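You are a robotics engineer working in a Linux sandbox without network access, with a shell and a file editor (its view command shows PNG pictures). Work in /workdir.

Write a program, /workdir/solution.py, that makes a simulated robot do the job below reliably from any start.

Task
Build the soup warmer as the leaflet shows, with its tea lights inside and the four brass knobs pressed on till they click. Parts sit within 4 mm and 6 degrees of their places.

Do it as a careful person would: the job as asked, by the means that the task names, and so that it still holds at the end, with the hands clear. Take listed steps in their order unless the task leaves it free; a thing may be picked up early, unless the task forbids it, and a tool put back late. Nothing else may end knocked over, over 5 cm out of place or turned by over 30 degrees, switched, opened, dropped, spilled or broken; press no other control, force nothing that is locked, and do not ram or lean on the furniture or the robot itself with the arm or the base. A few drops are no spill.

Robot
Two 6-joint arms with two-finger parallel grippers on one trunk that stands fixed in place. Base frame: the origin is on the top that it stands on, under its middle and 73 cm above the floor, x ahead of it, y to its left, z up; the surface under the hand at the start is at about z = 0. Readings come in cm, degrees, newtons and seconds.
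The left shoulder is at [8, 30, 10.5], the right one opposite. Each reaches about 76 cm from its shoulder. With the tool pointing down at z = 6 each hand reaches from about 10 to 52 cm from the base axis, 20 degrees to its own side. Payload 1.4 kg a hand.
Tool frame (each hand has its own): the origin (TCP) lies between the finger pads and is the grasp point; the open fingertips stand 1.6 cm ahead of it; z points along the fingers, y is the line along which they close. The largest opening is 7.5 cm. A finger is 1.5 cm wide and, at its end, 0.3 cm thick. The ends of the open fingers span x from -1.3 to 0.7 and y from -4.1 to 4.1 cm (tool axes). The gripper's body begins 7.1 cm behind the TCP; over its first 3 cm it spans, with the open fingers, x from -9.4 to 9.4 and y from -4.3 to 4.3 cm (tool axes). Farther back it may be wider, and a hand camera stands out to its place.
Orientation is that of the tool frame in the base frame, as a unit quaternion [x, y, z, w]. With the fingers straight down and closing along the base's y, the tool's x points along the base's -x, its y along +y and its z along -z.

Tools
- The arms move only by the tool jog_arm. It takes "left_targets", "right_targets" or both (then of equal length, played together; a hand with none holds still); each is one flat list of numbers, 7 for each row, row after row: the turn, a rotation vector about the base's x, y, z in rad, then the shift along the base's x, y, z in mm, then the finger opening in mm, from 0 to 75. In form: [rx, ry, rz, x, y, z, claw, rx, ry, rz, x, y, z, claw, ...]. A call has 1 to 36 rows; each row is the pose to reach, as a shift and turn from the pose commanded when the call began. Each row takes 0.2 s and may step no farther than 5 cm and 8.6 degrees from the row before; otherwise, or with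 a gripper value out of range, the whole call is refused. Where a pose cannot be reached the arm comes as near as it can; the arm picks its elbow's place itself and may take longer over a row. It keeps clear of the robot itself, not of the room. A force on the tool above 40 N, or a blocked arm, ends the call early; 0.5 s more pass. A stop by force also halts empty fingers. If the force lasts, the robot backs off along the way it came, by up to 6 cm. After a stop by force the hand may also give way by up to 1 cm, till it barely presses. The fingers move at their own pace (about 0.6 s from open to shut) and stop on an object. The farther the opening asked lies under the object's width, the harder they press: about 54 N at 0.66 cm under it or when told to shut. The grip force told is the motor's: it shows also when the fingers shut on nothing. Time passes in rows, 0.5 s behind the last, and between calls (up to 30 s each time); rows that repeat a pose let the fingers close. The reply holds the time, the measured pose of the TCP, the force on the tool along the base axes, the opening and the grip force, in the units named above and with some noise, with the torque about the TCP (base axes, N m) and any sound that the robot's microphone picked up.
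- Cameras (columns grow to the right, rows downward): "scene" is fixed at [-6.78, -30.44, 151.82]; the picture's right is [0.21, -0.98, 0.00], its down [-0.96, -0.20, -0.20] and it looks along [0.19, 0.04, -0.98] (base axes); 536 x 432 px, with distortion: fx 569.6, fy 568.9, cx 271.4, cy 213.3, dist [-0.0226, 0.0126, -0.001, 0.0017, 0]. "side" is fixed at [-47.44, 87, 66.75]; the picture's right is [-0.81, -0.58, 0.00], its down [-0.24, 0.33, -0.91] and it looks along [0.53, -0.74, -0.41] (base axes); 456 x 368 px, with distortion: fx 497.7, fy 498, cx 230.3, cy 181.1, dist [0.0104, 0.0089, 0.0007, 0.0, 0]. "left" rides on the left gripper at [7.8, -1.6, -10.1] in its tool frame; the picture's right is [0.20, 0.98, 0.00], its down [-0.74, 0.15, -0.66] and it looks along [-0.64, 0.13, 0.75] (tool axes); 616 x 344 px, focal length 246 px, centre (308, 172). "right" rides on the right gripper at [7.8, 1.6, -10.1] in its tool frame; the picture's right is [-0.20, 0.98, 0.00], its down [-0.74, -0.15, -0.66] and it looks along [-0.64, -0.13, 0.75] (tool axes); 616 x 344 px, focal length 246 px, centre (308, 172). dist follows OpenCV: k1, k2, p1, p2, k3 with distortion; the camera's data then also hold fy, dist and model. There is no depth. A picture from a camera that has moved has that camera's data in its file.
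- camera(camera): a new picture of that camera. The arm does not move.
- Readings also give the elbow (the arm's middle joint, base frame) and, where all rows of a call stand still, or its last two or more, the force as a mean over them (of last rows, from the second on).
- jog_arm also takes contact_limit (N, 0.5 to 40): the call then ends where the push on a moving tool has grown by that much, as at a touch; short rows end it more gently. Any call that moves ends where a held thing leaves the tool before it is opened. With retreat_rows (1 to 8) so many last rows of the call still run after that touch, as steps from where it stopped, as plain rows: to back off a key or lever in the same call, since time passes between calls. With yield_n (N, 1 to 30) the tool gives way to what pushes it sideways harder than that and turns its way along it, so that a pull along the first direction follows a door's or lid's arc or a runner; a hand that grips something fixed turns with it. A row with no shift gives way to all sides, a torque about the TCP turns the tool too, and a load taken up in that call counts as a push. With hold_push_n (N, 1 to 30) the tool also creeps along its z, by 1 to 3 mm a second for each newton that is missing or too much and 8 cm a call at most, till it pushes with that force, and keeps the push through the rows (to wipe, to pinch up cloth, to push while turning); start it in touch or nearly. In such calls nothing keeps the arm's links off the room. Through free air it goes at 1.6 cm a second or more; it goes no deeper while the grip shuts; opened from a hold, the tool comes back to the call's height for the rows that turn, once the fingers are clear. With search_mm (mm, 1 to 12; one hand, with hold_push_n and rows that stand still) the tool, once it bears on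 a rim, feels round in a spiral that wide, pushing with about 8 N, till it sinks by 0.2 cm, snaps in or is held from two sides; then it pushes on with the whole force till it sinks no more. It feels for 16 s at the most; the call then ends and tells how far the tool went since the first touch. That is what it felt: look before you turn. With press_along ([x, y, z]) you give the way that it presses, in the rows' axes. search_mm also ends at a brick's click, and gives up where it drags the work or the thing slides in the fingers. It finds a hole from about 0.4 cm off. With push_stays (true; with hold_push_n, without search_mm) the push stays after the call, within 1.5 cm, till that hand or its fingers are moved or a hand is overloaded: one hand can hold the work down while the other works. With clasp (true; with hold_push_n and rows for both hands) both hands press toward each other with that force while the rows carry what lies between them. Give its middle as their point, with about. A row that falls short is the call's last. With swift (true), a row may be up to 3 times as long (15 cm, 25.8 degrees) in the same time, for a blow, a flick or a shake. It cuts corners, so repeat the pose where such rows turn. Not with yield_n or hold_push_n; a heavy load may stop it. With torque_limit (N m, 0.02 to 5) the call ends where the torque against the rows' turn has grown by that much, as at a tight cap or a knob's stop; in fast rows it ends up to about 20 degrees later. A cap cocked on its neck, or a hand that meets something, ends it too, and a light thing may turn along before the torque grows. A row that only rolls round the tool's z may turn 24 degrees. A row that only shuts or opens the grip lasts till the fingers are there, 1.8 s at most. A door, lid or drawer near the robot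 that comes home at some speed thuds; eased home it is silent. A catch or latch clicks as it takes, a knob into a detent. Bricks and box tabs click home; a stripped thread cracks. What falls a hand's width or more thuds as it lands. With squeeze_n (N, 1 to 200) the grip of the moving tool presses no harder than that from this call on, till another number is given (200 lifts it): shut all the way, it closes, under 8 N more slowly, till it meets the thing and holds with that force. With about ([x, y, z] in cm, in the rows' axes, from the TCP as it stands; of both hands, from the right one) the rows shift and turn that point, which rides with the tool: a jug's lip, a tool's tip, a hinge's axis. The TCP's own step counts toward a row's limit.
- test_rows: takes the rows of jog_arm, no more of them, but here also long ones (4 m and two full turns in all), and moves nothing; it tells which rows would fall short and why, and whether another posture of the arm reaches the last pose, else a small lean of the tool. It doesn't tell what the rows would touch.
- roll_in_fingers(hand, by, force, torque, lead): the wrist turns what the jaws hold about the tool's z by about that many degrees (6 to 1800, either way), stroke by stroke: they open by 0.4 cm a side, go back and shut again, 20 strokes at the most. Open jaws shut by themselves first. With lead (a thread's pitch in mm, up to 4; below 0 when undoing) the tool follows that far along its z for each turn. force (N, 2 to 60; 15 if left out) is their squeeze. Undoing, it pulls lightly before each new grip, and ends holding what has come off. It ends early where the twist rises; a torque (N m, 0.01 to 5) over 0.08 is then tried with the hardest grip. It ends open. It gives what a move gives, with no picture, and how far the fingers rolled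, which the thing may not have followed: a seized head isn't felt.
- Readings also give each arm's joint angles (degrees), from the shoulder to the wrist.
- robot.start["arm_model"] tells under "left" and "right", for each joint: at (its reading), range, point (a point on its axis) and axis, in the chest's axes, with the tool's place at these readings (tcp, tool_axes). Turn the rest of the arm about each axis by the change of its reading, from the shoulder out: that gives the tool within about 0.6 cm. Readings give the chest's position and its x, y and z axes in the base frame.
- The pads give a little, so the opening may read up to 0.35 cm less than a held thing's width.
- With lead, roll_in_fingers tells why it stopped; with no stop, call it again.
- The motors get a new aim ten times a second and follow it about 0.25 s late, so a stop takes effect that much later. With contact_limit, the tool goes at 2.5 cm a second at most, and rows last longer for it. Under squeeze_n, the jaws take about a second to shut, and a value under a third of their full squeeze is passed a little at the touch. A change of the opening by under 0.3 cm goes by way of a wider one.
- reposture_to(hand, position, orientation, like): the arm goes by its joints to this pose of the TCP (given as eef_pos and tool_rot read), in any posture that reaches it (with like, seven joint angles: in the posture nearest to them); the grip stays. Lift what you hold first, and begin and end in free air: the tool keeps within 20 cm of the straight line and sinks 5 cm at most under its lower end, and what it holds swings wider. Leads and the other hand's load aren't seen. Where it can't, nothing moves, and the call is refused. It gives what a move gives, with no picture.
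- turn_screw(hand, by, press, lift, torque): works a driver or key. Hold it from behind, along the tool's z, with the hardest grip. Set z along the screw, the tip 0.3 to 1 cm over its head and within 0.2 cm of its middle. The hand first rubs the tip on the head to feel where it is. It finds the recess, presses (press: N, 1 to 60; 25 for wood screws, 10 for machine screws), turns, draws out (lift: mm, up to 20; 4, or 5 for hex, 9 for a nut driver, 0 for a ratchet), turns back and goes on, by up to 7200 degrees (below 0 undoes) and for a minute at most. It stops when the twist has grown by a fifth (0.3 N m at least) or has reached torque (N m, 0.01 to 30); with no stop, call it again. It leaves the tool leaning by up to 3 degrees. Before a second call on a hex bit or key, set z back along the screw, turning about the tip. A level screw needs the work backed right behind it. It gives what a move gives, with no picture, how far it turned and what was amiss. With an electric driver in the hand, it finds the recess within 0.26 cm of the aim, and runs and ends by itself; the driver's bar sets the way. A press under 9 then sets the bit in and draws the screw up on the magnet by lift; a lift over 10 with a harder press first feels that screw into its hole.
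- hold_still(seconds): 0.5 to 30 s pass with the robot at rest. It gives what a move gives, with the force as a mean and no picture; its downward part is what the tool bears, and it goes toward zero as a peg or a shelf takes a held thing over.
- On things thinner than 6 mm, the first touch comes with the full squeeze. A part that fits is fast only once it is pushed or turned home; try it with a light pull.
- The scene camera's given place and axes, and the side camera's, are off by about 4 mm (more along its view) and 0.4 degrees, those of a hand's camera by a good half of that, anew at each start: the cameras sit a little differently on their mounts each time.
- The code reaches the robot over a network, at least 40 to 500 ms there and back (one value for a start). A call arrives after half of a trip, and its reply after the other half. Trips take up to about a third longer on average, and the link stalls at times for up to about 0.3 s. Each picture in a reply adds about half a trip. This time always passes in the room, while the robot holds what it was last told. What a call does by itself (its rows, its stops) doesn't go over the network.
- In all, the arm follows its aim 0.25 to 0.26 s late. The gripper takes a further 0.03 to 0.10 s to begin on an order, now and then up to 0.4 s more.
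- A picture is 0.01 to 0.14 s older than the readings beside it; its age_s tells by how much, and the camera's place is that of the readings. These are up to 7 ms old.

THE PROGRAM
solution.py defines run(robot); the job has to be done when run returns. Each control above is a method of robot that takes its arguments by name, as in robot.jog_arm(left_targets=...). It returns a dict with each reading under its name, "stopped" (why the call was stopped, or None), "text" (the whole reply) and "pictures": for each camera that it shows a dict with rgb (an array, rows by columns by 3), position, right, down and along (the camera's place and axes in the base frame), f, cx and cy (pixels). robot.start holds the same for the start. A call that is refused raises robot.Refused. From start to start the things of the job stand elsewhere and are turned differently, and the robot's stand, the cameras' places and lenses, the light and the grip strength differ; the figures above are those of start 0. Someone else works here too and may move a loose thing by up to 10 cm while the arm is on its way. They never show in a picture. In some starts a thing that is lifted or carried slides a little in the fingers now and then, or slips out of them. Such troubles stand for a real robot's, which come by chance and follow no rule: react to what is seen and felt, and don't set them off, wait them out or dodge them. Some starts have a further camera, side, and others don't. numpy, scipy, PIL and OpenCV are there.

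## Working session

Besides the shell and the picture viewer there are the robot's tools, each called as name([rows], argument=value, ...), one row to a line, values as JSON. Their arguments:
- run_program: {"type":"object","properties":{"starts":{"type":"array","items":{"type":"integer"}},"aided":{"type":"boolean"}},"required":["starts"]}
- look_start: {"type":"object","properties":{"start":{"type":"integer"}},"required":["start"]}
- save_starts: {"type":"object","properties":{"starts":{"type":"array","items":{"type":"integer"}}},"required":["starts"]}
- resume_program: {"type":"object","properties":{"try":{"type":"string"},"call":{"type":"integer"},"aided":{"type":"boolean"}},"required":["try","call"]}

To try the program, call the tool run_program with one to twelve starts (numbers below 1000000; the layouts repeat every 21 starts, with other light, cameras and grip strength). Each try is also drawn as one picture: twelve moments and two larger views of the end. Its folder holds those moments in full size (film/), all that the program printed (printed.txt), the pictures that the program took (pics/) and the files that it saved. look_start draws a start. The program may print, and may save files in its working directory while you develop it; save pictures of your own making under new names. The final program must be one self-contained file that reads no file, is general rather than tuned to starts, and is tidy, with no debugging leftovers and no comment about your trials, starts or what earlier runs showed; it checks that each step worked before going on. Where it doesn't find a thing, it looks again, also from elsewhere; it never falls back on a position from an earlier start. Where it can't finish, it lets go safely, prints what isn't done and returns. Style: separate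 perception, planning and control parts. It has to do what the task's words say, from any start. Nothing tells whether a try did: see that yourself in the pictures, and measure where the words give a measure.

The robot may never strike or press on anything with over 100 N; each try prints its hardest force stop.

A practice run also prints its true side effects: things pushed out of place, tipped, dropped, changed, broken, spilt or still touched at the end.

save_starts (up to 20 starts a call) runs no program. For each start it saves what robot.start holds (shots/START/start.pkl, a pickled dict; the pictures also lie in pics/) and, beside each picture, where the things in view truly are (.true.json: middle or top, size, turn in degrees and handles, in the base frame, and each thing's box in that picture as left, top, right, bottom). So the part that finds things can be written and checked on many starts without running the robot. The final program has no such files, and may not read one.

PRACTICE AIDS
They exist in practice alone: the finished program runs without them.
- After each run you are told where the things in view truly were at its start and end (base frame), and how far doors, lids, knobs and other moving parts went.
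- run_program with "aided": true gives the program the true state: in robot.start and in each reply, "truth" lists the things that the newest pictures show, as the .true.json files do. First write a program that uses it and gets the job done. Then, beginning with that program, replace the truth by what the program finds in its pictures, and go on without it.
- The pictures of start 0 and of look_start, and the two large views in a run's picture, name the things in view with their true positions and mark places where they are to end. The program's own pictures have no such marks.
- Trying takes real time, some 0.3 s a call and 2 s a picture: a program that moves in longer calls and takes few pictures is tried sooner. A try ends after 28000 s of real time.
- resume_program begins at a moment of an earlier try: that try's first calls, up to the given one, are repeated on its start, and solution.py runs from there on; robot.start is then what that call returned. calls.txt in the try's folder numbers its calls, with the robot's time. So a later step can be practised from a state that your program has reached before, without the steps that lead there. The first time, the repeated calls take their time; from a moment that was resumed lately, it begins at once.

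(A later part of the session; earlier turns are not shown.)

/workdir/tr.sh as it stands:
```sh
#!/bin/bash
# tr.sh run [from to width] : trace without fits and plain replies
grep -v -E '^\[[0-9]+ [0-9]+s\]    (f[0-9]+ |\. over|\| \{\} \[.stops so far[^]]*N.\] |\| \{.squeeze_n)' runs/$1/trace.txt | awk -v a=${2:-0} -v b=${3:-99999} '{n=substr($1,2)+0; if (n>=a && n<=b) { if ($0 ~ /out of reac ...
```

```bash
cd /workdir; cat src/25_parts.py src/40_survey.py
```

```text
# =====================================================================================
# THE KIT AND ITS SURROUNDINGS: a part's frame lies at its middle, the base's on the table
# =====================================================================================

PIN_X, PIN_Y, CUP_XS = 10.0, 5.5, (0, -6, 6)
PLATE_TOP, POST_TOP, PIN_TOP, BOARD_TOP = 1.8, 7.8, 9.6, 0.9


def base_shape(grooved):
    boxes = [((-11.43, -6.93, 0.77 if grooved else 0), (11.43, 6.93, 1.66), "dark")]
    walls = [(-.4, .86, -.4, .86), (-.86, -.4, .35, .86), (-.86, -.4, -.86, -.35), (.35, .86, -.86, -.4),
             (-.86, -.35, -.86, -.4)] if grooved else [(-.86, .86, -.86, .86)]
    for (sx, sy), (x0, x1, y0, y1) in itertools.product(CORNERS, walls):
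        boxes.append(((sx * (PIN_X + x0), sy * (PIN_Y + y0), 1.66), (sx * (PIN_X + x1), sy * (PIN_Y + y1), POST_TOP), "dark"))
    pins = [(sx * PIN_X, sy * PIN_Y, 0.39, POST_TOP, 9.51, "brass") for sx, sy in CORNERS]
    return Shape(boxes, pins if grooved else pins + [(x, 0, 2.9, 1.66, 2.25, "") for x in CUP_XS])


def grate_shape():
    boxes = [block((1.3, 1.3, 0.3), (sx * PIN_X, sy * PIN_Y, 0), "iron") for sx, sy in CORNERS]
    boxes += [block((8.7, 0.6, 0.3), (0, y, 0), "iron") for y in (-PIN_Y, PIN_Y)]
    boxes += [block((0.6, 4.2, 0.3), (x, 0, 0), "iron") for x in (-PIN_X, PIN_X)]
    boxes += [block((0.55, 4.9, 0.3), (x, 0, 0), "iron") for x in (-6, -2, 2, 6)]
    return Shape(boxes, marks=[rim(0.5, 0.3, 1, "any", sx * PIN_X, sy * PIN_Y) for sx, sy in CORNERS])


def tile_shape(half, flowers):
    """A white slab with two stripes and a row of six-petalled flowers on either face."""
    tips = circle(12)[[10, 11, 0, 1, 2]]
    petals, normals = (np.vstack([carry(pose(yaw=i * 60 * DEG), part) for i in range(6)])[:, [0, 2, 1]]
                       for part in (tips * (0.82, 0.39, 0) + (1, 0, 0), unit(tips * (0.39, 0.82, 0))))
    line, marks = np.outer(np.arange(0.5 - half, half, 0.5), (1, 0, 0)), []
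    for face in np.array([(0, -1, 0), (0, 1, 0)]):
        marks += [Mark(petals + face / 4 + (x, 0, 0), normals, face, "red") for x in flowers]
        marks += [Mark(line + face / 4 + UP * (2.37 * level + 0.09 * edge), np.tile(edge * UP, (len(line), 1)), face, "stripe")
                  for level, edge in CORNERS]
    return Shape([block((half, 0.25, 2.8), look="white")], marks=marks, spacing=0.25, glance=0.08, rounding=0.12)


BASE, BASE_HULL, GRATE = base_shape(True), base_shape(False), grate_shape()
CUP = Lathe([(2.4, -0.85), (2.4, 0.85)], "", [rim(2.4, 0.85, 1, "glaze"), rim(2.05, 0.85, 1, "dark")])
LIGHT = Lathe([(1.9, -0.75), (1.9, 0.75)], "", [rim(1.9, 0.75, 1, "iron")])
KNOB = Lathe([(1.04, -0.82), (1.08, 0.33), (0.88, 0.82)], "brass",
             [rim(0.45, -0.82, -1, "dark"), rim(1.04, -0.82, -1, "any"), rim(0.88, 0.82, 1, "any")], 0.12)
PIN = Lathe([(0.39, -0.9), (0.39, 0.78), (0.27, 0.9)], "brass", [], 0.07)
PIN_UNDER_KNOB = pose((0, 0, -0.65))
LONG_TILE, SHORT_TILE = tile_shape(9.5, (-6.87, -2.29, 2.29, 6.87)), tile_shape(5.0, (-2.22, 2.22))
RACK_PLACES = [(0, 5.4, 9.5), (0, 0, 9.5), (-6.8, -5.8, 5.0), (6.8, -5.8, 5.0)]
RACK = Shape([block((half, 0.25, 2.8), (x, y, 0), "white") for x, y, half in RACK_PLACES], spacing=0.6)
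CLIPS = Shape([block((3.5, 0.9, 0.8), (x, y, -2.0)) for x, y, _ in RACK_PLACES], spacing=9)
BOARD = Shape([((-14, -14, 0), (14, 14, BOARD_TOP), "wood")], spacing=0.7)
LEAFLET = Shape([((0, -21, 0), (0.1, 21, 29.7), "white")], spacing=1.0)
LEAFLET_LEAN = turn([0, 30 * DEG, 0])
TRUNK = Shape(drums=[(0, 0, 4.9, 0, 4.5, ""), (0, 0, 3.9, 4.5, 10, "")], spacing=9)
POLE = Shape(drums=[(0, 0, 2.6, 0, 60, ""), (2.2, 0, 8.5, 52, 66, "")], spacing=9)
POLE_FRAME = pose((0, 0, 8), turn([0, -15 * DEG, 0]))
TABLE_LOW, TABLE_HIGH = np.array([-42, -64]), np.array([38, 58])   # from the middle between the boards
KEEP_OUT = Shape([((-90, -99, 0), (90, TABLE_LOW[1], 99), ""), ((-90, TABLE_HIGH[1] + 9, 0), (90, 120, 18), "")], spacing=99)
ARM_FOOT = Shape([((-3.9, -10.6, 0), (4.1, 10.6, 1.0), "")], [(0, 0, 4.0, 0, 7, "")], spacing=9)


def grips(pinches, depth, pitches):
    """Tool poses in a part's frame that put a point of it between the pads, depth ahead of the TCP."""
    return np.array([pose(pinch, tool_rotation(0, pitch * DEG)) @ pose((-0.2, 0, -depth))
                     for pinch in pinches for pitch in pitches])


Gate = namedtuple("Gate", "height capture", defaults=[(0.14, 0.14)])   # over the seat; how far off in x and y a part passes


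@dataclass(eq=False)
class Kind:
    """A sort of part: where it belongs on the base, and how it is held and put there."""

    name: str
    shape: Shape
    seats: list
    grips: np.ndarray
    width: float      # between the pads
    opening: float    # of the fingers as they come down round it
    squeeze: float    # newtons
    gates: tuple      # at which it can catch on what receives it, from the top down
    drop: float = 0   # height over its seat at which it is let go
    lean: float = 0   # by how much its face may lean for each cm that it is over its seat

    @property
    def entry(self):
        return self.gates[0].height

    @property
    def hover(self):
        """The height over its seat to which it is carried."""
        return max(self.entry + 1.1, self.gates[-1].height + 2)

    @property
    def round(self):
        return isinstance(self.shape, Lathe)

    @property
    def spins(self):
        """The turns about its upright axis that leave it looking the same."""
        count = 24 if self.round else 2
        return np.array([pose(yaw=2 * math.pi * i / count) for i in range(count)])


PITCHES, ANY_PITCHES = range(-20, 46, 5), range(-60, 61, 5)
TILE_TRAITS = dict(width=0.5, opening=2.2, squeeze=200, lean=0.8 * DEG,
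                   gates=(Gate(PIN_TOP - PLATE_TOP - 0.1, (0.22, 0.9)), Gate(POST_TOP - PLATE_TOP, (0.9, 0.13))))
CUPS = Kind("cup", CUP, [pose((x, 0, PLATE_TOP + 0.85)) for x in CUP_XS],
            grips([(0, 0, 0.55)], 1.0, ANY_PITCHES), 4.8, 6.8, 30, (Gate(0.45),))
LIGHTS = Kind("tea light", LIGHT, [pose((x, 0, PLATE_TOP + 1.15)) for x in CUP_XS],
              grips([(0, 0, 0.5)], 1.1, ANY_PITCHES), 3.8, 5.8, 25, (Gate(1.3),), 0.8)
LONG_TILES = Kind("long tile", LONG_TILE, [pose((0, y, PLATE_TOP + 2.8)) for y in (-PIN_Y, PIN_Y)],
                  grips(itertools.product((-3.8, -5.2), [0], (0.7, 1.5)), 0.5, PITCHES), **TILE_TRAITS)
SHORT_TILES = Kind("short tile", SHORT_TILE, [pose((x, 0, PLATE_TOP + 2.8), yaw=90 * DEG) for x in (-PIN_X, PIN_X)],
                   grips(itertools.product((1.5, 0, -1.5), [0], (0.7, 1.5)), 0.5, range(-20, 56, 5)), **TILE_TRAITS)
GRATES = Kind("grate", GRATE, [pose((0, 0, POST_TOP + 0.3))],
              pose(yaw=90 * DEG) @ grips([(0, 0, 0)], 0.7, PITCHES), 5.1, 6.8, 200, (Gate(PIN_TOP - POST_TOP),))
KNOBS = Kind("knob", KNOB, [pose((sx * PIN_X, sy * PIN_Y, POST_TOP + 1.55)) for sx, sy in CORNERS],
             grips([(0, 0, 0.25), (0, 0, 0.55)], 0.95, ANY_PITCHES), 2.16, 3.8, 200, (Gate(1.15),))
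TURNING_GRIPS = grips([(0, 0, 0.2), (0, 0, -0.2)], 1.1, range(-180, 180, 5))
BUILD_ORDER = [CUPS, LIGHTS, LONG_TILES, SHORT_TILES, GRATES, KNOBS]


@dataclass(eq=False)
class Thing:
    """A part as last seen."""

    kind: Kind
    frame: np.ndarray
    examined: str = ""   # the hand whose camera has fitted its pose from close by
    lift: float = 0      # how much higher than its frame it seemed to that hand


class World:
    """What is known to be on the table. Solids are pairs (shape, frame)."""

    def __init__(self, feet):
        self.base, self.boards, self.fixtures, self.loose, self.seated = None, [], [], [], {}
        self.middle = np.array([33.0, 21.0, 0.0])   # until the table is seen, the wall is taken to be close by
        self.body = [(TRUNK, pose()), (POLE, POLE_FRAME)] + [(ARM_FOOT, pose(foot)) for foot in feet]

    def seat(self, kind, index):
        """Where a part belongs; a tea light follows its cup."""
        seat = kind.seats[index].copy()
        if kind is LIGHTS:
            seat[:2, 3] = self.seated[CUPS, index][:2, 3]
        return self.base @ seat

    def empty_seats(self, kind):
        return [index for index in range(len(kind.seats)) if (kind, index) not in self.seated]

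    def of_kind(self, kind):
        return [thing for thing in self.loose if thing.kind is kind]

    def built(self):
        return [(kind.shape, self.base @ frame) for (kind, _), frame in self.seated.items()]

    def assembly(self):
        """The base with the parts that sit snugly on it, and the other parts."""
        snug = [(kind.shape, frame) for (kind, _), frame in self.seated.items() if kind not in (CUPS, LIGHTS)]
        others = [solid for solid in self.built() if solid[0] in (CUP, LIGHT)]
        return Assembly([(BASE, pose())] + snug, ("white", "stripe")), others + [(t.kind.shape, t.frame) for t in self.loose]

    def parts(self, without=None):
        return self.built() + [(thing.kind.shape, thing.frame) for thing in self.loose if thing is not without]

    def furnishings(self, without=None):
        return self.fixtures + self.parts(without) + ([] if self.base is None else [(BASE_HULL, self.base)])

    def hiders(self, without=None):
        return self.body + self.furnishings(without)

    def obstacles(self, without=None):
        return self.furnishings(without) + [(BOARD, frame) for frame in self.boards] + [(KEEP_OUT, pose(self.middle))]

    def on_table(self, points, border):
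        local = (points - self.middle)[..., :2]
        return ((local > TABLE_LOW + border) & (local < TABLE_HIGH - border)).all(-1)

    def ground(self, points):
        """Height of the table, a board or the base's plate under points."""
        heights = np.zeros(np.shape(points)[:-1])
        for shape, frame, top in [(BOARD, frame, BOARD_TOP) for frame in self.boards] + [(BASE, self.base, PLATE_TOP)]:
            heights[(abs(carry(inverse(frame), points)[..., :2]) < shape.high[:2]).all(-1)] = top
        return heights


# =====================================================================================
# PERCEPTION: finding things on a map of the table that is laid out from the pictures
# =====================================================================================

CELL = 0.3
MAP = np.stack(np.meshgrid(np.arange(-6, 66, CELL), np.arange(-80, 80, CELL), [0.0], indexing="ij"), -1)[:, :, 0]

# What marks a round kind out: the weights of log red, green and blue in its cue, five radii from its core
# outward, the cue's fall across its edge, the unevenness that it may have, and its excess over the table.
Sign = namedtuple("Sign", "weights radii fall unevenness excess least")
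SIGNS = {CUPS: Sign((1, -1, 0), (1.2, 1.6, 2.0, 2.6, 3.2), 0.25, 2, 0.3, 0.55),
         LIGHTS: Sign((-2.5, 0, 3.5), (0.7, 1.1, 1.5, 1.9, 2.3), 0.15, 0.3, 0, 0.7),
         KNOBS: Sign((0, 1, -1), (0, 0.3, 0.6, 1.3, 1.8), 0.25, 2, 0.3, 0.7)}


def map_distances(place):
    return np.hypot(MAP[..., 0] - place[0], MAP[..., 1] - place[1])


def lay_flat(view, image, heights, hiders=()):
    """A map of an image of the view as if all things lay at these heights, and where on it the view can tell."""
    points = MAP + UP * np.asarray(heights)[..., None]
    steep = np.linalg.norm((points - view.eye)[..., :2], axis=-1) < 1.5 * (view.eye[2] - points[..., 2])
    seen = np.zeros(MAP.shape[:2], bool)
    seen[steep] = view.sees(points[steep], hiders)
    return sample(image, view.project(points)), seen


def mean_under(values, seen, stencil, share):
    """The mean of the seen values under a stencil at each cell; not-a-number where too few are seen."""
    stencil = stencil.astype(np.float32) / stencil.sum()
    total, weight = (cv2.filter2D(layer, -1, stencil, borderType=cv2.BORDER_CONSTANT) for layer in (values * seen, seen))
    return total / np.where(weight > share, weight, np.nan)


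def peaks(scores, least, spacing):
    """The cells at which the scores peak, the highest first."""
    scores, found = np.nan_to_num(scores, nan=-9), []
    while len(found) < 10 and scores.max() > least:
        found.append(np.unravel_index(scores.argmax(), scores.shape))
        scores[map_distances(MAP[found[-1]]) < spacing] = -9
    return found


def seek(views, shape, height, cue, yaws, band, spacing=15):
    """Poses at which the shape's cross-section at a height stands out from a band round it, the best first."""
    layers = [lay_flat(view, view.cue(cue), height) for view in views]
    seen = sum(layer[1].astype(np.float32) for layer in layers)
    values, seen = sum(layer[0] * layer[1] for layer in layers) / np.maximum(seen, 1), np.minimum(seen, 1)
    reach = math.ceil((shape.radius + band[1]) / CELL)
    points = np.mgrid[-reach:reach + 1, -reach:reach + 1, 0:1][..., 0].transpose(1, 2, 0) * CELL
    level = np.clip(0, shape.low[2] + 0.1, shape.high[2] - 0.1)
    scores = []
    for yaw in yaws:
        distances = shape.distance(carry(pose(UP * level, yaw=-yaw), points.reshape(-1, 3))).reshape(points.shape[:2])
        inside, round_it = distances < CELL / 2, (distances > band[0]) & (distances < band[1])
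        scores.append(np.nan_to_num(mean_under(values, seen, inside, 0.6) - mean_under(values, seen, round_it, 0.5), nan=-9))
    best, turns = np.max(scores, 0), np.argmax(scores, 0)
    return [pose(MAP[cell] + UP * (height - level), yaw=yaws[turns[cell]]) for cell in peaks(best, 0.05, spacing)]


def find(views, shape, guesses, hiders=()):
    """The level pose near one of the first guesses at which the shape's edges show best, or None."""
    fits = [fit(shape, guess, views, (1, 1, 0.01, 0.01, 0.01, 3), 5, hiders) for guess in guesses[:3]]
    fits = [found for found in fits if found.support > 0.55 and found.count > 120]
    return max(fits, key=lambda found: found.support).frame if fits else None


def spot_scores(logs, bare, sign):
    """How much each cell of a map of log colours looks like the middle of a round part.

    Bare marks the cells of the table itself. The score is not-a-number where too little is seen.
    """
    values, rays = logs @ np.float32(sign.weights), []
    for way in circle(12):
        core, inner, edge, beyond, outer = (
            cv2.warpAffine(values, np.c_[np.eye(2), -way[1::-1] * radius / CELL], values.shape[::-1], borderValue=np.nan)
            for radius in sign.radii)
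        fall = np.fmax(edge - outer, (inner + edge - beyond - outer) / 2)
        rays.append(np.clip(fall / sign.fall, -0.5, 1) - np.minimum(abs(core - inner) / sign.unevenness, 1))
    count = np.isfinite(rays).sum(0)
    scores = np.nansum(rays, 0) / np.sqrt(12 * np.where(count < 7, np.nan, count))
    if bare.sum() > 300:
        cores = mean_under(np.nan_to_num(values), np.float32(np.isfinite(values)), np.ones((5, 5)), 0.01)
        scores -= np.clip((np.median(values[bare]) + sign.excess - cores) / 0.3, 0, 1)
    return scores


class Chart:
    """Keeps the world's list of round parts up to date with every picture of the table.

    For each kind it holds the blend of all views' scores and the best score of a close view. Its
    urge says how much each cell is in need of a close view.
    """

    def __init__(self, world):
        self.world, self.rejected, self.lenience = world, [], 0
        self.blends, self.bests = ({kind: np.full(MAP.shape[:2], np.nan) for kind in SIGNS} for _ in range(2))
        self.urge = np.ones(MAP.shape[:2])

    def add(self, view, trust):
        """Blends a view in; trust is its share against what was seen before."""
        world, ground = self.world, self.world.ground(MAP)
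        hiders = [solid for solid in world.hiders() if not isinstance(solid[0], Lathe)] + world.built()
        colours, seen = lay_flat(view, view.colours, ground + 1.5, hiders)
        seen &= world.on_table(MAP, 0.5)
        close = (map_distances(view.eye) < 1.2 * view.eye[2]) & (view.eye[2] < 45)
        self.urge *= np.where(cv2.blur(np.float32(seen), (13, 13)) < 0.6, 1, np.where(close, 0.1, 0.85))
        logs = np.where(seen[..., None], np.log(np.maximum(colours, 0) + 15), np.float32(np.nan))
        for kind, old in self.blends.items():
            if world.empty_seats(kind):
                new = np.where(world.on_table(MAP, 2), spot_scores(logs, seen & (ground == 0), SIGNS[kind]), np.nan)
                self.blends[kind] = np.where(np.isnan(old), new, np.where(np.isnan(new), old, old + trust * (new - old)))
                self.bests[kind] = np.fmax(self.bests[kind], np.where(close, new, np.nan))
        self.list_spots()

    def forget(self, thing):
        """Notes that a part is not at its place any more."""
        self.world.loose = [other for other in self.world.loose if other is not thing]
        if thing.kind.round:
            distances = map_distances(thing.frame[:3, 3])
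            self.blends[thing.kind][distances < 1.8] = self.bests[thing.kind][distances < 2.5] = 0
            self.list_spots()

    def reject(self, thing):
        """Notes that a spot turned out to hold no such part; the second time it is given up."""
        self.rejected.append(thing)
        self.forget(thing)

    def pardon(self, kind):
        """Gives the rejected spots another chance."""
        if not kind.round:
            self.world.loose += [Thing(kind, thing.frame) for thing in self.rejected if thing.kind is kind]
        self.rejected = []
        self.list_spots()

    def miss(self, place):
        """Notes that a part has gone from a place, so that the search for it begins there."""
        self.urge += 5 * np.exp(-(map_distances(place) / 13) ** 2)

    def blind_spot(self, near):
        """The place that is most in need of a close view, counting those near a point for more."""
        need = self.urge * self.world.on_table(MAP, 2) * np.exp(-map_distances(near) / 60)
        for shape, frame in self.world.hiders():
            under = map_distances(frame[:3, 3]) < shape.radius
            need[under] *= shape.distance(carry(inverse(frame), MAP[under] + UP * 1.5)) > 0.8
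        place = MAP.reshape(-1, 3)[cv2.GaussianBlur(need, (0, 0), 4 / CELL).argmax()]
        self.urge[map_distances(place) < 7] *= 0.3
        return place

    def list_spots(self):
        """Lists the likeliest spots of each kind, as many as there are parts still to be found."""
        world = self.world
        world.loose = [thing for thing in world.loose if thing.examined or not thing.kind.round]
        for kind, sign in SIGNS.items():
            for cell in peaks(np.fmax(self.blends[kind], 0.85 * self.bests[kind]), sign.least - self.lenience, 2.5):
                frame = resting(kind, MAP[cell], np.eye(3), world)
                room = min(shape.distance(carry(inverse(other), frame[None, :3, 3]))[0] for shape, other in world.hiders())
                misses = sum(thing.kind is kind and apart(frame, thing.frame) < 2.5 for thing in self.rejected)
                if room > 0.4 * kind.shape.high[0] and misses < 2 and len(world.of_kind(kind)) < len(world.empty_seats(kind)):
                    world.loose.append(Thing(kind, frame))


def resting(kind, place, attitude, world):
    """The pose of a round part that rests at a place on the table in some attitude."""
    height = world.ground(np.array([place]))[0] - kind.shape.bottom(pose(rotation=attitude))
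    return pose((place[0], place[1], height), attitude)


def fit_round(thing, views, world):
    """Fits a round part near where it was spotted, trying every way in which it can stand, lean or lie."""
    kind, hiders, place, fits = thing.kind, world.hiders(thing), thing.frame[:3, 3], []
    at_a_step = np.ptp(world.ground(place + circle(12) * (kind.shape.high[0] + 1))) > 0
    for lean, ways in [(0, 1), (22, 6)] + [(180, 1), (90, 8), (158, 4)] * (kind is KNOBS):
        slack, handicap = 0.01 if ways == 1 else 12, 0 if lean % 90 == 0 else 0.04 if at_a_step else 0.15
        for way in circle(ways):
            guess = resting(kind, place, turn(way * lean * DEG), world)
            found = fit(kind.shape, guess, views, (0.7, 0.7, 0.5, slack, slack, 0.01), 20, hiders)
            fits.append((found.support - handicap, found))
    return max(fits, key=lambda pair: pair[0])[1]


def fit_level(thing, views, world):
    """Fits a tile or the grate, which rests level near where it was seen."""
    shape, hiders = thing.kind.shape, world.hiders(thing)
    rough = fit(shape, thing.frame, views, (1.5, 1.5, 0.01, 0.01, 0.01, 3), 20, hiders)
    return fit(shape, rough.frame, views, (0.3, 0.3, 0.3, 0.3, 0.3, 1), 5, hiders)


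def levelled(frame, height):
    return pose((*frame[:2, 3], height), yaw=yaw_of(frame))


def find_base(views):
    """The base's pose as the views show it, or None."""
    guesses = seek(views, BASE_HULL, 1.3, "dark", np.arange(0, 180, 6) * DEG, (0.6, 2))
    return find(views, BASE, [levelled(guess, 0) for guess in guesses])


def find_grate(views):
    return find(views, GRATE, seek(views, GRATE, 2.4, "grey", np.arange(0, 180, 3) * DEG, (0.5, 1.4)))


def find_stock(views, world):
    """Enters the grate, the rack of tiles, the boards under them and the leaflet; tells whether all were found."""
    grate = find_grate(views)
    rack = find(views, RACK, seek(views, RACK, 3.7, "grey", np.arange(-120, -59, 3) * DEG, (1.7, 2.5)))
    if grate is None or rack is None:
        for frame, side in ((grate, -1), (rack, 1)):
            world.middle = world.middle if frame is None else np.array([frame[0, 3] - 6, frame[1, 3] + side * 30.5, 0])
        return False
    world.loose.append(Thing(GRATES, grate))
    world.loose += [Thing(LONG_TILES if half > 7 else SHORT_TILES, rack @ pose((x, y, 0))) for x, y, half in RACK_PLACES]
    world.boards = [fit(BOARD, pose((frame[0, 3] - 6, frame[1, 3], 0)), views, (0.5, 0.5, 0.01, 0.01, 0.01, 1), 3).frame
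                    for frame in (grate, rack)]
    world.middle = (world.boards[0][:3, 3] + world.boards[1][:3, 3]) / 2
    world.fixtures = [(CLIPS, rack), (LEAFLET, pose(world.middle + (15.5, 0, 0), LEAFLET_LEAN))]
    return True


def refit_board(board, views, world):
    found = fit(BOARD, board, views, (0.3, 0.3, 0.05, 0.01, 0.01, 0.3), 12, world.hiders())
    return levelled(found.frame, 0) if found.support > 0.5 and found.count > 25 else board


def refit_base(view, world, hiders):
    """The base's pose as one close view shows it past some more hiders, or None if the view belies it."""
    (assembly, others), fits = world.assembly(), []
    for spread, reach in ((0.3, 3), (0.3, 8), (1, 20)):
        fits.append(fit(assembly, world.base, [view], spread * np.array([1, 1, 0.7, 1, 1, 2]), reach, others + hiders))
        found = max(fits, key=lambda each: each.support)
        if found.support > (0.85 if reach == 3 else 0.6) or found.count <= 20:
            break
    if found.support < 0.4 and found.count > 20:
        return None
    if found.doubt < 0.12 and found.support > 0.55:
        world.base = levelled(found.frame, 0)
    return found.frame


def seat_on_pin(view, base, seat, knob):
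    """A knob's seat in the base's frame, drawn halfway to where the view shows the pin's top, if it does."""
    drawn = pose(np.copysign(KNOBS.seats[0][:3, 3], seat[:3, 3]), seat[:3, :3])
    found = fit(PIN, base @ drawn @ PIN_UNDER_KNOB, [view], (0.2, 0.2, 0.02, 0.01, 0.01, 0.01), 5,
                [(GRATE, base @ GRATES.seats[0]), (KNOB, knob)])
    if found.support < 0.6 or found.count < 25:
        return seat
    return shifted(drawn, gap(drawn, inverse(base) @ found.frame)[:3] * (0.5, 0.5, 0))


def fit_held(shape, held, view, tool, world):
    """A held part's pose in the tool's frame, allowing that it may have slid or swung between the pads."""
    hiders, pinch = [(BASE, world.base)], tool @ pose((0, 0, 0.4))

    def slipped(sag, swing):
        guess = shifted(pinch, -rise(tool) * sag) @ pose(rotation=turn([0, swing * DEG, 0])) @ inverse(pinch) @ tool @ held
        return fit(shape, guess, [view], (0.4, 0.05, 0.5, 0.6, 5, 0.6), 12, hiders, pinch)

    def best():
        return max(fits, key=lambda pair: pair[1].count * (pair[1].support - 0.15) - pair[0])[1]

    # Each fit is paired with the number of edge points that it must gain to be believed.
    fits = [(0, fit(shape, tool @ held, [view], (0.12, 0.05, 0.12, 0.6, 1.5, 0.6), 5, hiders, pinch)), (5, slipped(0, 0))]
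    if not isinstance(shape, Lathe):
        fits += [(12, slipped(0, swing)) for swing in (-8, 8)]
        if best().support < 0.5:
            fits += [(20, slipped(*slip)) for slip in itertools.product((-0.7, 0.7, 1.4, 2.1), range(-18, 19, 9))]
    return inverse(tool) @ best().frame


def shows_seated(view, world, kind, seat):
    """Whether a view shows a part of this kind at a seat, which is given in the base's frame."""
    base = refit_base(view, world, [(kind.shape, world.base @ seat)])
    if base is None:
        return False
    found = fit(kind.shape, base @ seat, [view], (0.2, 0.2, 0.2, 3, 3, 0.01 if kind.round else 1), 8,
                [(BASE, base)] + [solid for solid in world.built() if not isinstance(solid[0], Lathe)])
    error = gap(base @ seat, found.frame)
    return found.support > 0.5 and found.count > (40 if kind.round else 120) and (
        norm(error[:3]) < 0.3 and norm(error[3:]) < 4.5 * DEG)


def foot_heights(kind, frame):
    """How high the corners of a part are over its seat, given its pose in the seat's frame."""
    return carry(frame, [kind.shape.high * (x, y, 0) * (not kind.round) for x, y in CORNERS])[:, 2]
```

```bash
cd /workdir; ./tr.sh 025_start6 0 1000 130 | grep -v "^\[[0-9]*\] ?" | awk 'NR>12' | head -150
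```

```text
[102] -> truth [24.8, -10.5, 2.7] y132.0 T0 SEATED
[102] examine cup[20.7 39.1 0.8]T0 left
[110] -> truth [19.7, 41.4, 0.9] y160.0 T0 cup[19.8 40.7 0.9]T0l-0.11 cup[1.8 11.5 0.8]T0
[110] pick left cup[19.8 40.7 0.9]T0l c2.2 ->1 [18.7 -12.4 2.6]T0 pitch10
[120] seat 1
[142] . in [0.1 -1.1 -0. -0. -0. 0. ] -0.15 -0.0 [0. 0.]
[144] confirm cup 1 left
[145] -> truth [18.8, -11.9, 2.7] y52.0 T0 SEATED
[145] examine cup[1.8 11.5 0.8]T0 left
[154] -> truth [1.0, 12.5, 0.9] y-68.0 T0 cup[1.1 11.8 0.9]T0l-0.04
[154] pick left cup[1.1 11.8 0.9]T0l c2.5 ->2 [30.5 -10. 2.6]T0 pitch20
[165] seat 2
[180] . in [0.6 0.6 1.3 0.2 -0.7 -0. ] -0.15 0.13 [0. 0.]
[182] confirm cup 2 left
[183] -> truth [30.5, -9.2, 2.7] y-40.0 T0 SEATED
[183] examine tl[18.6 16.6 1.6]T0 left
[191] -> truth [18.7, 17.1, 1.8] y-19.0 T0 tl[18.7 16.5 1.7]T0l+0.12 tl[24.6 4.3 0.8]T0 tl[21. 22.6 1.6]T0
[191] pick left tl[18.7 16.5 1.7]T0l c2.4 ->0 [24.6 -11.1 3. ]T0 pitch10
[201] seat 0
[214] . in [-0. -1.9 13.3 0.1 -0.3 -0.1] 0.65 1.33 [0. 0.]
[233] . in [1.2 2.3 8.4 0. -0.2 0.1] 0.65 0.84 [0. 0.14]
[235] confirm tl 0 left
[236] -> truth [24.9, -10.3, 3.1] y-52.0 T0 SEATED
[236] examine tl[21. 22.6 1.6]T0 left
[243] -> truth [20.8, 23.2, 1.8] y92.0 T0 tl[20.8 22.6 1.7]T2l+0.11 tl[24.6 4.3 0.8]T0
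[243] pick left tl[20.8 22.6 1.7]T2l c2.4 ->1 [18.8 -12.4 3. ]T0 pitch12
[253] seat 1
[269] . in [0.4 -2.4 8.1 -0.2 -0.2 -0.4] 0.65 0.81 [0. 0.]
[271] confirm tl 1 left
[283] examine tl[18.8 -12.4 3. ]T0l left
[291] -> truth [18.7, -12.0, 3.1] y41.0 T0 tl[18.6 -12.7 2.6]T2l+0.56 tl[24.6 4.3 0.8]T0
[291] -> truth [18.7, -12.0, 3.1] y41.0 T0 NOT
[291] examine tl[18.6 -12.7 2.6]T2l right
[304] -> truth [18.7, -12.0, 3.1] y41.0 T0 tl[18.5 -12.7 2.6]T1r+0.54 tl[24.6 4.3 0.8]T0
[304] pick right tl[18.5 -12.7 2.6]T1r c2.4 ->1 [18.7 -12.4 3. ]T0 pitch5
[313] examine tl[18.5 -12.7 2.6]T1r right
[321] -> truth [18.7, -11.9, 3.1] y40.0 T0 tl[18.5 -12.7 2.6]T1r+0.57 tl[24.6 4.3 0.8]T0
[321] pick right tl[18.5 -12.7 2.6]T1r c2.4 ->1 [18.7 -12.4 3. ]T0 pitch1
[331] examine tl[18.5 -12.7 2.6]T1r right
[339] -> truth [18.7, -12.0, 3.1] y40.0 T0 tl[18.5 -12.7 2.6]T1r+0.56 tl[24.6 4.3 0.8]T0
[339] pick right tl[18.5 -12.7 2.6]T1r c2.4 ->1 [18.7 -12.4 3. ]T0 pitch1
[348] examine tl[18.5 -12.7 2.6]T1r right
[356] -> truth [18.7, -11.9, 3.1] y40.0 T0 tl[18.5 -12.7 2.6]T1r+0.58 tl[24.6 4.3 0.8]T0
[356] pick right tl[18.5 -12.7 2.6]T1r c2.4 ->1 [18.7 -12.4 3. ]T0 pitch1
[366] examine tl[18.5 -12.7 2.6]T1r right
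[374] -> truth [18.6, -11.9, 3.1] y40.0 T0 tl[18.5 -12.6 2.6]T1r+0.54 tl[24.6 4.3 0.8]T0
[374] pick right tl[18.5 -12.6 2.6]T1r c2.4 ->1 [18.7 -12.4 3. ]T0 pitch1
[385] examine tl[18.5 -12.6 2.6]T1r right
[393] -> truth [18.6, -11.9, 3.1] y40.0 T0 tl[18.5 -12.6 2.6]T1r+0.55 tl[24.6 4.3 0.8]T0
[393] pick right tl[18.5 -12.6 2.6]T1r c2.4 ->1 [18.7 -12.4 3. ]T0 pitch1
[403] examine tl[18.5 -12.6 2.6]T1r right
[411] -> truth [18.6, -11.9, 3.1] y40.0 T0 tl[18.5 -12.6 2.6]T1r+0.56 tl[24.6 4.3 0.8]T0
[411] pick right tl[18.5 -12.6 2.6]T1r c2.4 ->1 [18.7 -12.4 3. ]T0 pitch1
[423] examine tl[18.5 -12.6 2.6]T1r right
[431] -> truth [18.6, -11.9, 3.1] y40.0 T0 tl[18.5 -12.6 2.6]T0r+0.55 tl[24.6 4.3 0.8]T0
[431] pick right tl[18.5 -12.6 2.6]T0r c2.4 ->1 [18.7 -12.4 3. ]T0 pitch0
[441] examine tl[18.5 -12.6 2.6]T0r right
[449] -> truth [18.6, -11.8, 3.1] y41.0 T0 tl[18.4 -12.6 2.6]T1r+0.54 tl[24.6 4.3 0.8]T0
[449] pick right tl[18.4 -12.6 2.6]T1r c2.4 ->1 [18.7 -12.4 3. ]T0 pitch1
[459] examine tl[18.4 -12.6 2.6]T1r right
[467] -> truth [18.6, -11.8, 3.1] y41.0 T0 tl[18.4 -12.5 2.6]T1r+0.56 tl[24.6 4.3 0.8]T0
[467] pick right tl[18.4 -12.5 2.6]T1r c2.4 ->1 [18.7 -12.4 3. ]T0 pitch1
[479] examine tl[18.4 -12.5 2.6]T1r right
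[487] -> truth [18.6, -11.8, 3.1] y41.0 T0 tl[18.5 -12.5 2.6]T0r+0.56 tl[24.9 4.6 0.8]T0
[487] pick right tl[18.5 -12.5 2.6]T0r c2.4 ->1 [18.7 -12.4 3. ]T0 pitch0
[499] examine tl[18.5 -12.5 2.6]T0r right
[507] -> truth [18.6, -11.8, 3.1] y41.0 T0 tl[18.5 -12.5 2.6]T1r+0.55 tl[24.9 4.6 0.8]T0
[507] pick right tl[18.5 -12.5 2.6]T1r c2.4 ->1 [18.7 -12.4 3. ]T0 pitch1
[517] examine tl[18.5 -12.5 2.6]T1r right
[524] -> truth [18.6, -11.7, 3.1] y41.0 T0 tl[18.4 -12.4 2.6]T0r+0.62 tl[24.9 4.6 0.8]T0
[524] pick right tl[18.4 -12.4 2.6]T0r c2.5 ->1 [18.7 -12.4 3. ]T0 pitch0
[535] examine tl[18.4 -12.4 2.6]T0r right
[542] -> truth [18.6, -11.7, 3.1] y42.0 T0 tl[18.4 -12.4 2.6]T0r+0.61 tl[24.9 4.3 0.8]T0
[542] pick right tl[18.4 -12.4 2.6]T0r c2.5 ->1 [18.7 -12.4 3. ]T0 pitch0
[553] examine tl[18.4 -12.4 2.6]T0r right
[560] -> truth [18.7, -11.7, 3.1] y43.0 T0 tl[18.4 -12.4 2.6]T0r+0.60 tl[24.6 4.3 0.8]T0
[560] pick right tl[18.4 -12.4 2.6]T0r c2.5 ->1 [18.7 -12.4 3. ]T0 pitch0
[569] examine tl[18.4 -12.4 2.6]T0r right
[576] -> truth [18.6, -11.7, 3.1] y42.0 T0 tl[18.4 -12.4 2.6]T0r+0.53 tl[25.2 4.6 0.8]T0
[576] pick right tl[18.4 -12.4 2.6]T0r c2.5 ->1 [18.7 -12.4 3. ]T0 pitch0
[585] examine tl[18.4 -12.4 2.6]T0r right
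[592] -> truth [18.6, -11.7, 3.1] y43.0 T0 tl[18.4 -12.4 2.6]T0r+0.59 tl[25.2 4.6 0.8]T0
[592] pick right tl[18.4 -12.4 2.6]T0r c2.5 ->1 [18.7 -12.4 3. ]T0 pitch0
[603] examine tl[18.4 -12.4 2.6]T0r right
[610] -> truth [18.6, -11.7, 3.1] y43.0 T0 tl[18.4 -12.4 2.6]T0r+0.59 tl[24.9 4.9 0.8]T0
[610] pick right tl[18.4 -12.4 2.6]T0r c2.5 ->1 [18.7 -12.4 3. ]T0 pitch0
[620] examine tl[18.4 -12.4 2.6]T0r right
[627] -> truth [18.7, -11.6, 3.1] y43.0 T0 tl[18.4 -12.4 2.6]T0r+0.59 tl[24.9 4.9 0.8]T0
[627] pick right tl[18.4 -12.4 2.6]T0r c2.5 ->1 [18.7 -12.4 3. ]T0 pitch0
[636] examine tl[18.4 -12.4 2.6]T0r right
[644] -> truth [18.7, -11.6, 3.1] y43.0 T0 tl[18.5 -12.3 2.6]T0r+0.58 tl[24.9 4.9 0.8]T0
[644] pick right tl[18.5 -12.3 2.6]T0r c2.5 ->1 [18.7 -12.4 3. ]T0 pitch0
[653] examine tl[18.5 -12.3 2.6]T0r right
[661] -> truth [18.7, -11.7, 3.1] y43.0 T0 tl[18.5 -12.3 2.6]T1r+0.53 tl[25.2 4.3 0.8]T0
[661] pick right tl[18.5 -12.3 2.6]T1r c2.4 ->1 [18.7 -12.4 3. ]T0 pitch1
[672] examine tl[18.5 -12.3 2.6]T1r right
[680] -> truth [18.7, -11.6, 3.1] y44.0 T0 tl[18.5 -12.3 2.6]T0r+0.58 tl[25.2 4.3 0.8]T0
[680] pick right tl[18.5 -12.3 2.6]T0r c2.5 ->1 [18.7 -12.4 3. ]T0 pitch0
[690] examine tl[18.5 -12.3 2.6]T0r right
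[696] -> truth [18.7, -11.6, 3.1] y44.0 T0 tl[18.5 -12.3 2.6]T0r+0.60 tl[24.9 4.6 0.8]T0
[696] pick right tl[18.5 -12.3 2.6]T0r c2.5 ->1 [18.7 -12.4 3. ]T0 pitch0
[706] examine tl[18.5 -12.3 2.6]T0r right
[714] -> truth [18.7, -11.6, 3.1] y44.0 T0 tl[18.6 -12.3 2.6]T0r+0.59 tl[25.2 4.3 0.8]T0
[714] pick right tl[18.6 -12.3 2.6]T0r c2.5 ->1 [18.7 -12.4 3. ]T0 pitch0
[726] examine tl[18.6 -12.3 2.6]T0r right
[734] -> truth [18.7, -11.6, 3.1] y44.0 T0 tl[18.6 -12.3 2.6]T0r+0.56 tl[25.2 4.3 0.8]T0
[734] pick right tl[18.6 -12.3 2.6]T0r c2.5 ->1 [18.7 -12.4 3. ]T0 pitch0
[743] examine tl[18.6 -12.3 2.6]T0r right
[750] -> truth [18.7, -11.6, 3.1] y44.0 T0 tl[18.5 -12.3 2.6]T0r+0.60 tl[25.2 4.3 0.8]T0
[750] examine tl[25.2 4.3 0.8]T0 left
[760] -> truth [24.6, 5.3, 1.5] y142.0 T24 tl[18.5 -12.3 2.6]T0r+0.60 tl[24.6 4.5 1.4]T24l+0.00
[760] examine tl[24.6 4.5 1.4]T24l right
[771] -> truth [24.6, 5.3, 1.5] y142.0 T24 tl[18.5 -12.3 2.6]T0r+0.60 tl[24.5 4.6 1.5]T24r+0.00
[771] pick right tl[24.5 4.6 1.5]T24r c2.3 ->1 [18.7 -12.4 3. ]T0 pitch24
[782] seat 1
[798] . in [-1.4 -0.7 17.7 -0.4 -1.3 0.2] 0.65 1.77 [0. 0.]
[814] . in [0.4 -0.3 17.5 -0.2 -1.2 0. ] 0.65 1.75 [0.15 0.03]
[832] . in [-1.9 1.8 17.7 -0.1 -0.9 0.1] 0.65 1.77 [-0.02 0.15]
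[847] . in [1.4 -1. 17.2 -0. -1. 0.1] 0.65 1.72 [0.28 -0.01]
[864] . in [-0.5 0.3 17.5 -0.1 0. 0.1] 0.65 1.75 [0.07 0.16]
[881] . in [-3.7 0.4 17.6 -0.3 -0.2 0.2] 0.65 1.76 [-0.22 0.11]
[896] . in [0.1 0.4 17.7 -0.1 -0.2 0.2] 0.65 1.77 [0.19 0.15]
[912] . in [2.4 0.1 17.7 -0.2 0.3 0.1] 0.65 1.77 [0.29 0.13]
[929] . in [0.7 1.6 18. -0.2 -0.1 0.1] 0.65 1.8 [0.14 0.22]
[932] TROUBLE a tl does not go into its seat
[932] -> truth [18.6, -11.9, 3.1] y45.0 T0 NOT
[932] recover
[933] set_down
[940] examine tl[12. 9. 0.9]T0r right
[947] -> truth [12.0, 9.6, 0.9] y71.0 T0 tl[18.5 -12.3 2.6]T0r+0.60 tl[11.9 9. 0.8]T0r-0.14
[947] pick right tl[11.9 9. 0.8]T0r c2.3 ->1 [18.6 -12.4 3. ]T0 pitch10
[957] seat 1
[972] . in [2.6 0.1 16.4 0. -1.3 0.3] 0.65 1.64 [0. 0.]
[990] . in [-1. 0.5 16.7 -0.1 -1.4 0.1] 0.65 1.67 [-0.3 0.03]
 File "solution.py", line 2200, in run
 try: _run(_Robot(robot))
 ~~~~^^^^^^^^^^^^^^^
 File "solution.py", line 2108, in run
 builder.build()
 ~~~~~~~~~~~~~^^
 File "solution.py", line 2094, in build
 self.fill(kind)
 ~~~~~~~~~^^^^^^
 File "solution.py", line 2077, in fill
 self.advance(kind)
 ~~~~~~~~~~~~^^^^^^
 File "solution.py", line 2183, in g
 try: return f(s,*a,**k)
 ~^^^^^^^^^^
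 File "solution.py", line 2041, in advance
```

```bash
cd /workdir; grep -E "^\[(2[5-9][0-9]) " runs/025_start6/trace.txt | sed -E 's/ +/ /g' | cut -c1-150 | grep -v "|" | tail -42
```

```text
[253 350s] f129 LIGHT sup 0.84 n46 d1.1 at [20.81 22.53 5.44] T1 moved [ 0.2 0.3 0.6 0. 0.1 -0. ]
[253 350s] f130 LIGHT sup 0.87 n46 d2.3 at [20.7 22.53 5.55] T0 moved [-1. 0.3 1.6 -0. 0.9 -0. ]
[253 350s] seat 1
[256 354s] f131 LIGHT sup 0.83 n47 d1.2 at [ 19. -12.31 6.59] T1 moved [ 0.4 0.4 0.1 0.1 -0.3 -0. ]
[256 354s] f132 LIGHT sup 0.84 n48 d2.8 at [ 19. -12.32 6.58] T1 moved [ 0.4 0.3 -0. 0.1 -0.3 -0. ]
[256 354s] f133 BASE sup 0.87 n352 d0.2 at [ 24.56 -11.21 0.03] T0 moved [-1.6 -0.3 0.3 0.2 0.2 -0.2]
[258 355s] f134 LIGHT sup 0.88 n47 d1.1 at [ 18.74 -12.54 4.79] T0 moved [-0. -0.4 0. -0.5 -0.4 0. ]
[258 355s] f135 LIGHT sup 0.93 n47 d2.6 at [ 18.85 -12.65 4.65] T1 moved [ 1.1 -1.5 -1.4 -1.2 -1.1 0. ]
[258 355s] f136 BASE sup 0.88 n347 d0.2 at [ 24.47 -11.22 0. ] T0 moved [-0.9 -0.1 0. 0.2 0.3 -0.1]
[258 355s] . over [ 1. -1.2 2.2 -0.4 -0.4 0.1]
[269 364s] f137 LIGHT sup 0.92 n46 d1.1 at [ 18.68 -12.59 3.81] T0 moved [-0. -0.2 -0.1 -0.1 -0.1 0. ]
[269 364s] f138 LIGHT sup 0.92 n47 d2.5 at [ 18.75 -12.65 3.72] T1 moved [ 0.7 -0.8 -1. -0.5 -0.5 0. ]
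[269 364s] f139 BASE sup 0.64 n329 d0.2 at [ 24.58 -11.16 0.04] T0 moved [ 1. 0.6 0.4 -0. -0.1 0.2]
[269 364s] f140 BASE sup 0.88 n316 d0.2 at [ 24.69 -11.14 0.03] T0 moved [2.1 0.8 0.3 0.2 0.2 0.3]
[269 364s] . in [ 0.4 -2.4 8.1 -0.2 -0.2 -0.4] 0.65 0.81 [0. 0.]
[271 367s] confirm tea light 1 left
[272 367s] f141 BASE sup 0.90 n363 d0.2 at [ 24.63 -11.2 0.02] T0 moved [-0.6 -0.7 0.2 0.2 0.2 -0.1]
[272 367s] f142 LIGHT sup 0.92 n80 d1.1 at [ 18.63 -12.7 3.09] T1 moved [-1.3 -2.5 1. -1.3 -1.3 0. ]
[275 369s] f143 BASE sup 0.92 n285 d0.2 at [ 24.57 -11.19 0.08] T0 moved [-0.5 0.2 0.8 0.1 0.1 -0.1]
[275 369s] f144 LIGHT sup 0.97 n80 d1.1 at [ 18.59 -12.7 3.14] T2 moved [-1.2 -2.8 1.1 -1.6 -1.1 -0. ]
[279 374s] f145 BASE sup 0.87 n204 d0.5 at [ 24.76 -11.21 0.02] T0 moved [ 1.9 -0.2 0.2 0.1 -0. 0.2]
[279 374s] f146 LIGHT sup 0.99 n80 d1.2 at [ 18.75 -12.61 3.2 ] T2 moved [-1.5 -1.5 2.3 -1.5 -1. -0. ]
[280 374s] ? (row 36: joint 6 at its end (1 is at the shoulder); short by 0.6 cm an
[283 382s] f147 BASE sup 0.90 n223 d0.3 at [ 24.6 -11.15 -0.07] T0 moved [-1.7 0.6 -0.7 -0.1 0.1 0. ]
[283 382s] f148 LIGHT sup 0.99 n80 d1.0 at [ 18.55 -12.57 3.14] T0 moved [-1.9 -1.8 2.4 0.1 -0.1 -0. ]
[283 382s] examine tea light[ 18.8 -12.4 3. ]T0l left
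[291 393s] f149 BOARD sup 0.00 n0 d4.3 at [32.15 19.32 0. ] T0 moved [0. 0. 0. 0. 0. 0.]
[291 393s] f150 BOARD sup 0.91 n115 d1.7 at [ 32.75 -41.55 -0. ] T0 moved [ 0. -3.5 -0. 0. -0. -0.1]
[291 393s] f151 LIGHT sup 0.99 n160 d1.6 at [ 18.59 -12.71 3.18] T2 moved [-2.2 -3.3 2.3 -2. -0.2 47.7]
[291 393s] -> truth [18.7, -12.0, 3.1] y41.0 T0 tea light[ 18.6 -12.7 2.6]T2l+0.56 tea light[24.6 4.3 0.8]T0
[291 393s] -> truth [18.7, -12.0, 3.1] y41.0 T0 NOT
[291 393s] examine tea light[ 18.6 -12.7 2.6]T2l right
[292 393s] ? (row 33: joint 4 at its end (1 is at the shoulder); short by 3.1 cm an
```

```bash
cd /workdir; ./tr.sh 025_start19 700 1100 130 | grep -v "^\[[0-9]*\] ?" | head -110
```

```text
[705] . in [-0.8 -0.1 5.9 0.2 -0.1 -0.2] 0.45 0.59 [-0.04 -0.09]
[707] . in [-0.6 0.1 0.1 0.1 -0.1 -0.2] -0.15 0.01 [-0.04 -0.09]
[708] | {'hold_push_n': 20, 'press_along': [0, 0, -1]} ['heard: snap'] [0.7, 2.1, 18.7] 2.03 58.7
[709] | {'hold_push_n': 2, 'press_along': [0, 0, -1]} [] [-1.6, -2.6, 7.1] 2.03 59.3
[711] confirm knob 1 right
[712] -> truth [27.6, -6.8, 9.4] y-61.0 T0 SEATED
[712] examine knob[26.7 -35. 1.7]T0 right
[719] -> truth [27.4, -36.0, 1.8] y-128.0 T0 knob[26.9 -35.3 1.7]T0r+0.22 knob[5.4 -44. 0.8]T0 knob[22.5 -31.4 1.7]T0
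[719] pick right knob[26.9 -35.3 1.7]T0r c1.3 ->0 [37.6 -9. 9.4]T0 pitch10
[731] seat 0
[745] . in [-0.4 -0.3 4.5 0. 0.1 -0.1] 0.45 0.45 [0. 0.]
[747] . in [-0.4 0.4 0.3 0.2 -0.2 -0.1] -0.15 0.03 [0. 0.]
[748] | {'hold_push_n': 20, 'press_along': [0, 0, -1]} ['heard: snap'] [0.5, 0.2, 15.4] 2.06 58.5
[749] | {'hold_push_n': 2, 'press_along': [0, 0, -1]} [] [-4.9, -2.1, 6.0] 2.06 59.3
[751] confirm knob 0 right
[752] -> truth [38.1, -9.9, 9.4] y-84.0 T0 SEATED
[752] examine knob[22.5 -31.4 1.7]T0 right
[760] -> truth [22.9, -32.4, 1.8] y-56.0 T0 knob[22.3 -31.7 1.7]T0r+0.20 knob[5.4 -44. 0.8]T0
[760] pick right knob[22.3 -31.7 1.7]T0r c2.1 ->3 [32.7 13.1 9.4]T0 pitch25
[769] seat 3
[788] . in [-1. 0.7 10.2 -0.2 -0.2 0.1] 0.45 1.02 [0. 0.]
[802] . in [3.7 -2.2 11.3 -0. -1.1 -0.1] 0.45 1.13 [0.21 -0.07]
[817] . in [2.2 2.7 11. 0.1 -0.8 0.3] 0.45 1.1 [0.04 0.07]
[839] . in [1.9 -2.1 11.4 -0.1 -0.7 0.1] 0.45 1.14 [0.03 -0.14]
[853] . in [0.2 1.5 11.3 0.1 -0.6 0.1] 0.45 1.13 [0. 0.03]
[876] . in [1.5 -1.7 11.4 0. -0.7 -0.1] 0.45 1.14 [0.07 -0.1 ]
[885] . in [2.7 3.3 11.4 -0.1 -0.8 0.2] 0.45 1.14 [0.08 0.04]
[904] . in [1.5 -1.5 11.3 -0.1 -0.8 0. ] 0.45 1.13 [0.03 -0.1 ]
[924] . in [1.2 1.8 11.4 -0. -0.5 0.1] 0.45 1.14 [0.1 0.07]
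[926] TROUBLE a knob does not go into its seat
[926] -> truth [33.3, 12.8, 12.3] y48.0 T1 NOT
[926] recover
[927] set_down
[931] | {} ['stopped in row 2 (right hand): the held thing left the tool; the commanded pose is now the measured one'] STOP stoppe
[931] TROUBLE the right arm stopped in row 2 (right hand): the held thing left the tool; the commanded pose is now the measured on
[931] recover
[933] miss
[933] examine knob[5.4 -44. 0.8]T0 right
[942] -> truth [5.9, -45.4, 0.9] y-89.0 T0 knob[5.3 -44.7 0.8]T0r+0.38
[942] pick right knob[5.3 -44.7 0.8]T0r c2.4 ->3 [32.8 13.2 9.4]T0 pitch25
[943] TROUBLE the right arm cannot get to a place
[943] pick right knob[5.3 -44.7 0.8]T0r c2.4 ->3 [32.8 13.2 9.4]T0 pitch25
[944] TROUBLE the right arm cannot get to a place
[944] pick right knob[5.3 -44.7 0.8]T0r c2.6 ->3 [32.8 13.2 9.4]T0 pitch25
[945] TROUBLE the right arm cannot get to a place
[945] pick right knob[5.3 -44.7 0.8]T0r c2.8 ->3 [32.8 13.2 9.4]T0 pitch25
[947] TROUBLE the right arm cannot get to a place
[947] pick right knob[5.3 -44.7 0.8]T0r c2.9 ->3 [32.8 13.2 9.4]T0 pitch30
[948] TROUBLE the right arm cannot get to a place
[948] pick right knob[5.3 -44.7 0.8]T0r c1.4 ->None [15. 3. 1.]T0 pitch0
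[958] set_down
[968] examine knob[15. 3. 1.]T0r right
[975] -> truth [15.2, 2.5, 2.6] y31.0 T11 knob[14.7 3.3 2.6]T11r+0.00 knob[15.6 2.8 0.8]T0
[975] examine knob[14.7 3.3 2.6]T11r left
[985] -> truth [15.8, 2.3, 0.9] y73.0 T0 knob[14.8 3.1 0.8]T0l+1.68
[985] pick left knob[14.8 3.1 0.8]T0l c1.2 ->3 [32.8 13.2 9.4]T0 pitch10
[997] seat 3
[1020] . in [0.5 -2.4 13.1 -1.2 -1. 0.1] 0.45 1.31 [0. 0.]
[1034] . in [-1.2 -0. 6.2 0.4 -0.3 0.6] 0.45 0.62 [-0.11 0.1 ]
[1037] . in [-0.2 -0. 1.2 -0.1 -0. -0.2] -0.15 0.12 [-0.11 0.1 ]
[1038] | {'hold_push_n': 20, 'press_along': [0, 0, -1]} ['heard: snap'] [5.0, -2.0, 17.8] 2.08 59.3
[1039] | {'hold_push_n': 2, 'press_along': [0, 0, -1]} [] [-2.9, 0.4, 7.5] 2.08 58.9
[1041] confirm knob 3 left
[1042] -> truth [33.2, 12.4, 9.4] y118.0 T0 SEATED
[1042] search knob
[1045] -> knob[15.6 3.4 0.8]T0
[1045] examine knob[15.6 3.4 0.8]T0 left
[1052] -> truth [15.9, 2.4, 0.9] y73.0 T0 knob[15.5 3. 0.8]T0l+0.16
[1052] pick left knob[15.5 3. 0.8]T0l c1.5 ->2 [43.3 10.2 9.4]T0 pitch15
[1063] seat 2
[1075] . in [0.8 2.1 10.6 0. -0.7 0.2] 0.45 1.06 [0. 0.]
[1085] . in [0.1 -0.5 5.8 0.3 0.1 -0. ] 0.45 0.58 [0.04 -0.1 ]
[1087] . in [0.1 -0.5 0.1 0.3 0.4 -0.1] -0.15 0.01 [0.04 -0.1 ]
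[1088] | {'hold_push_n': 20, 'press_along': [0, 0, -1]} ['heard: snap'] [-0.1, -1.0, 15.4] 2.06 58.9
[1089] | {'hold_push_n': 2, 'press_along': [0, 0, -1]} [] [-5.8, 2.5, 7.1] 2.06 59.0
[1091] confirm knob 2 left
[1092] -> truth [43.8, 9.3, 9.4] y102.0 T0 SEATED
```

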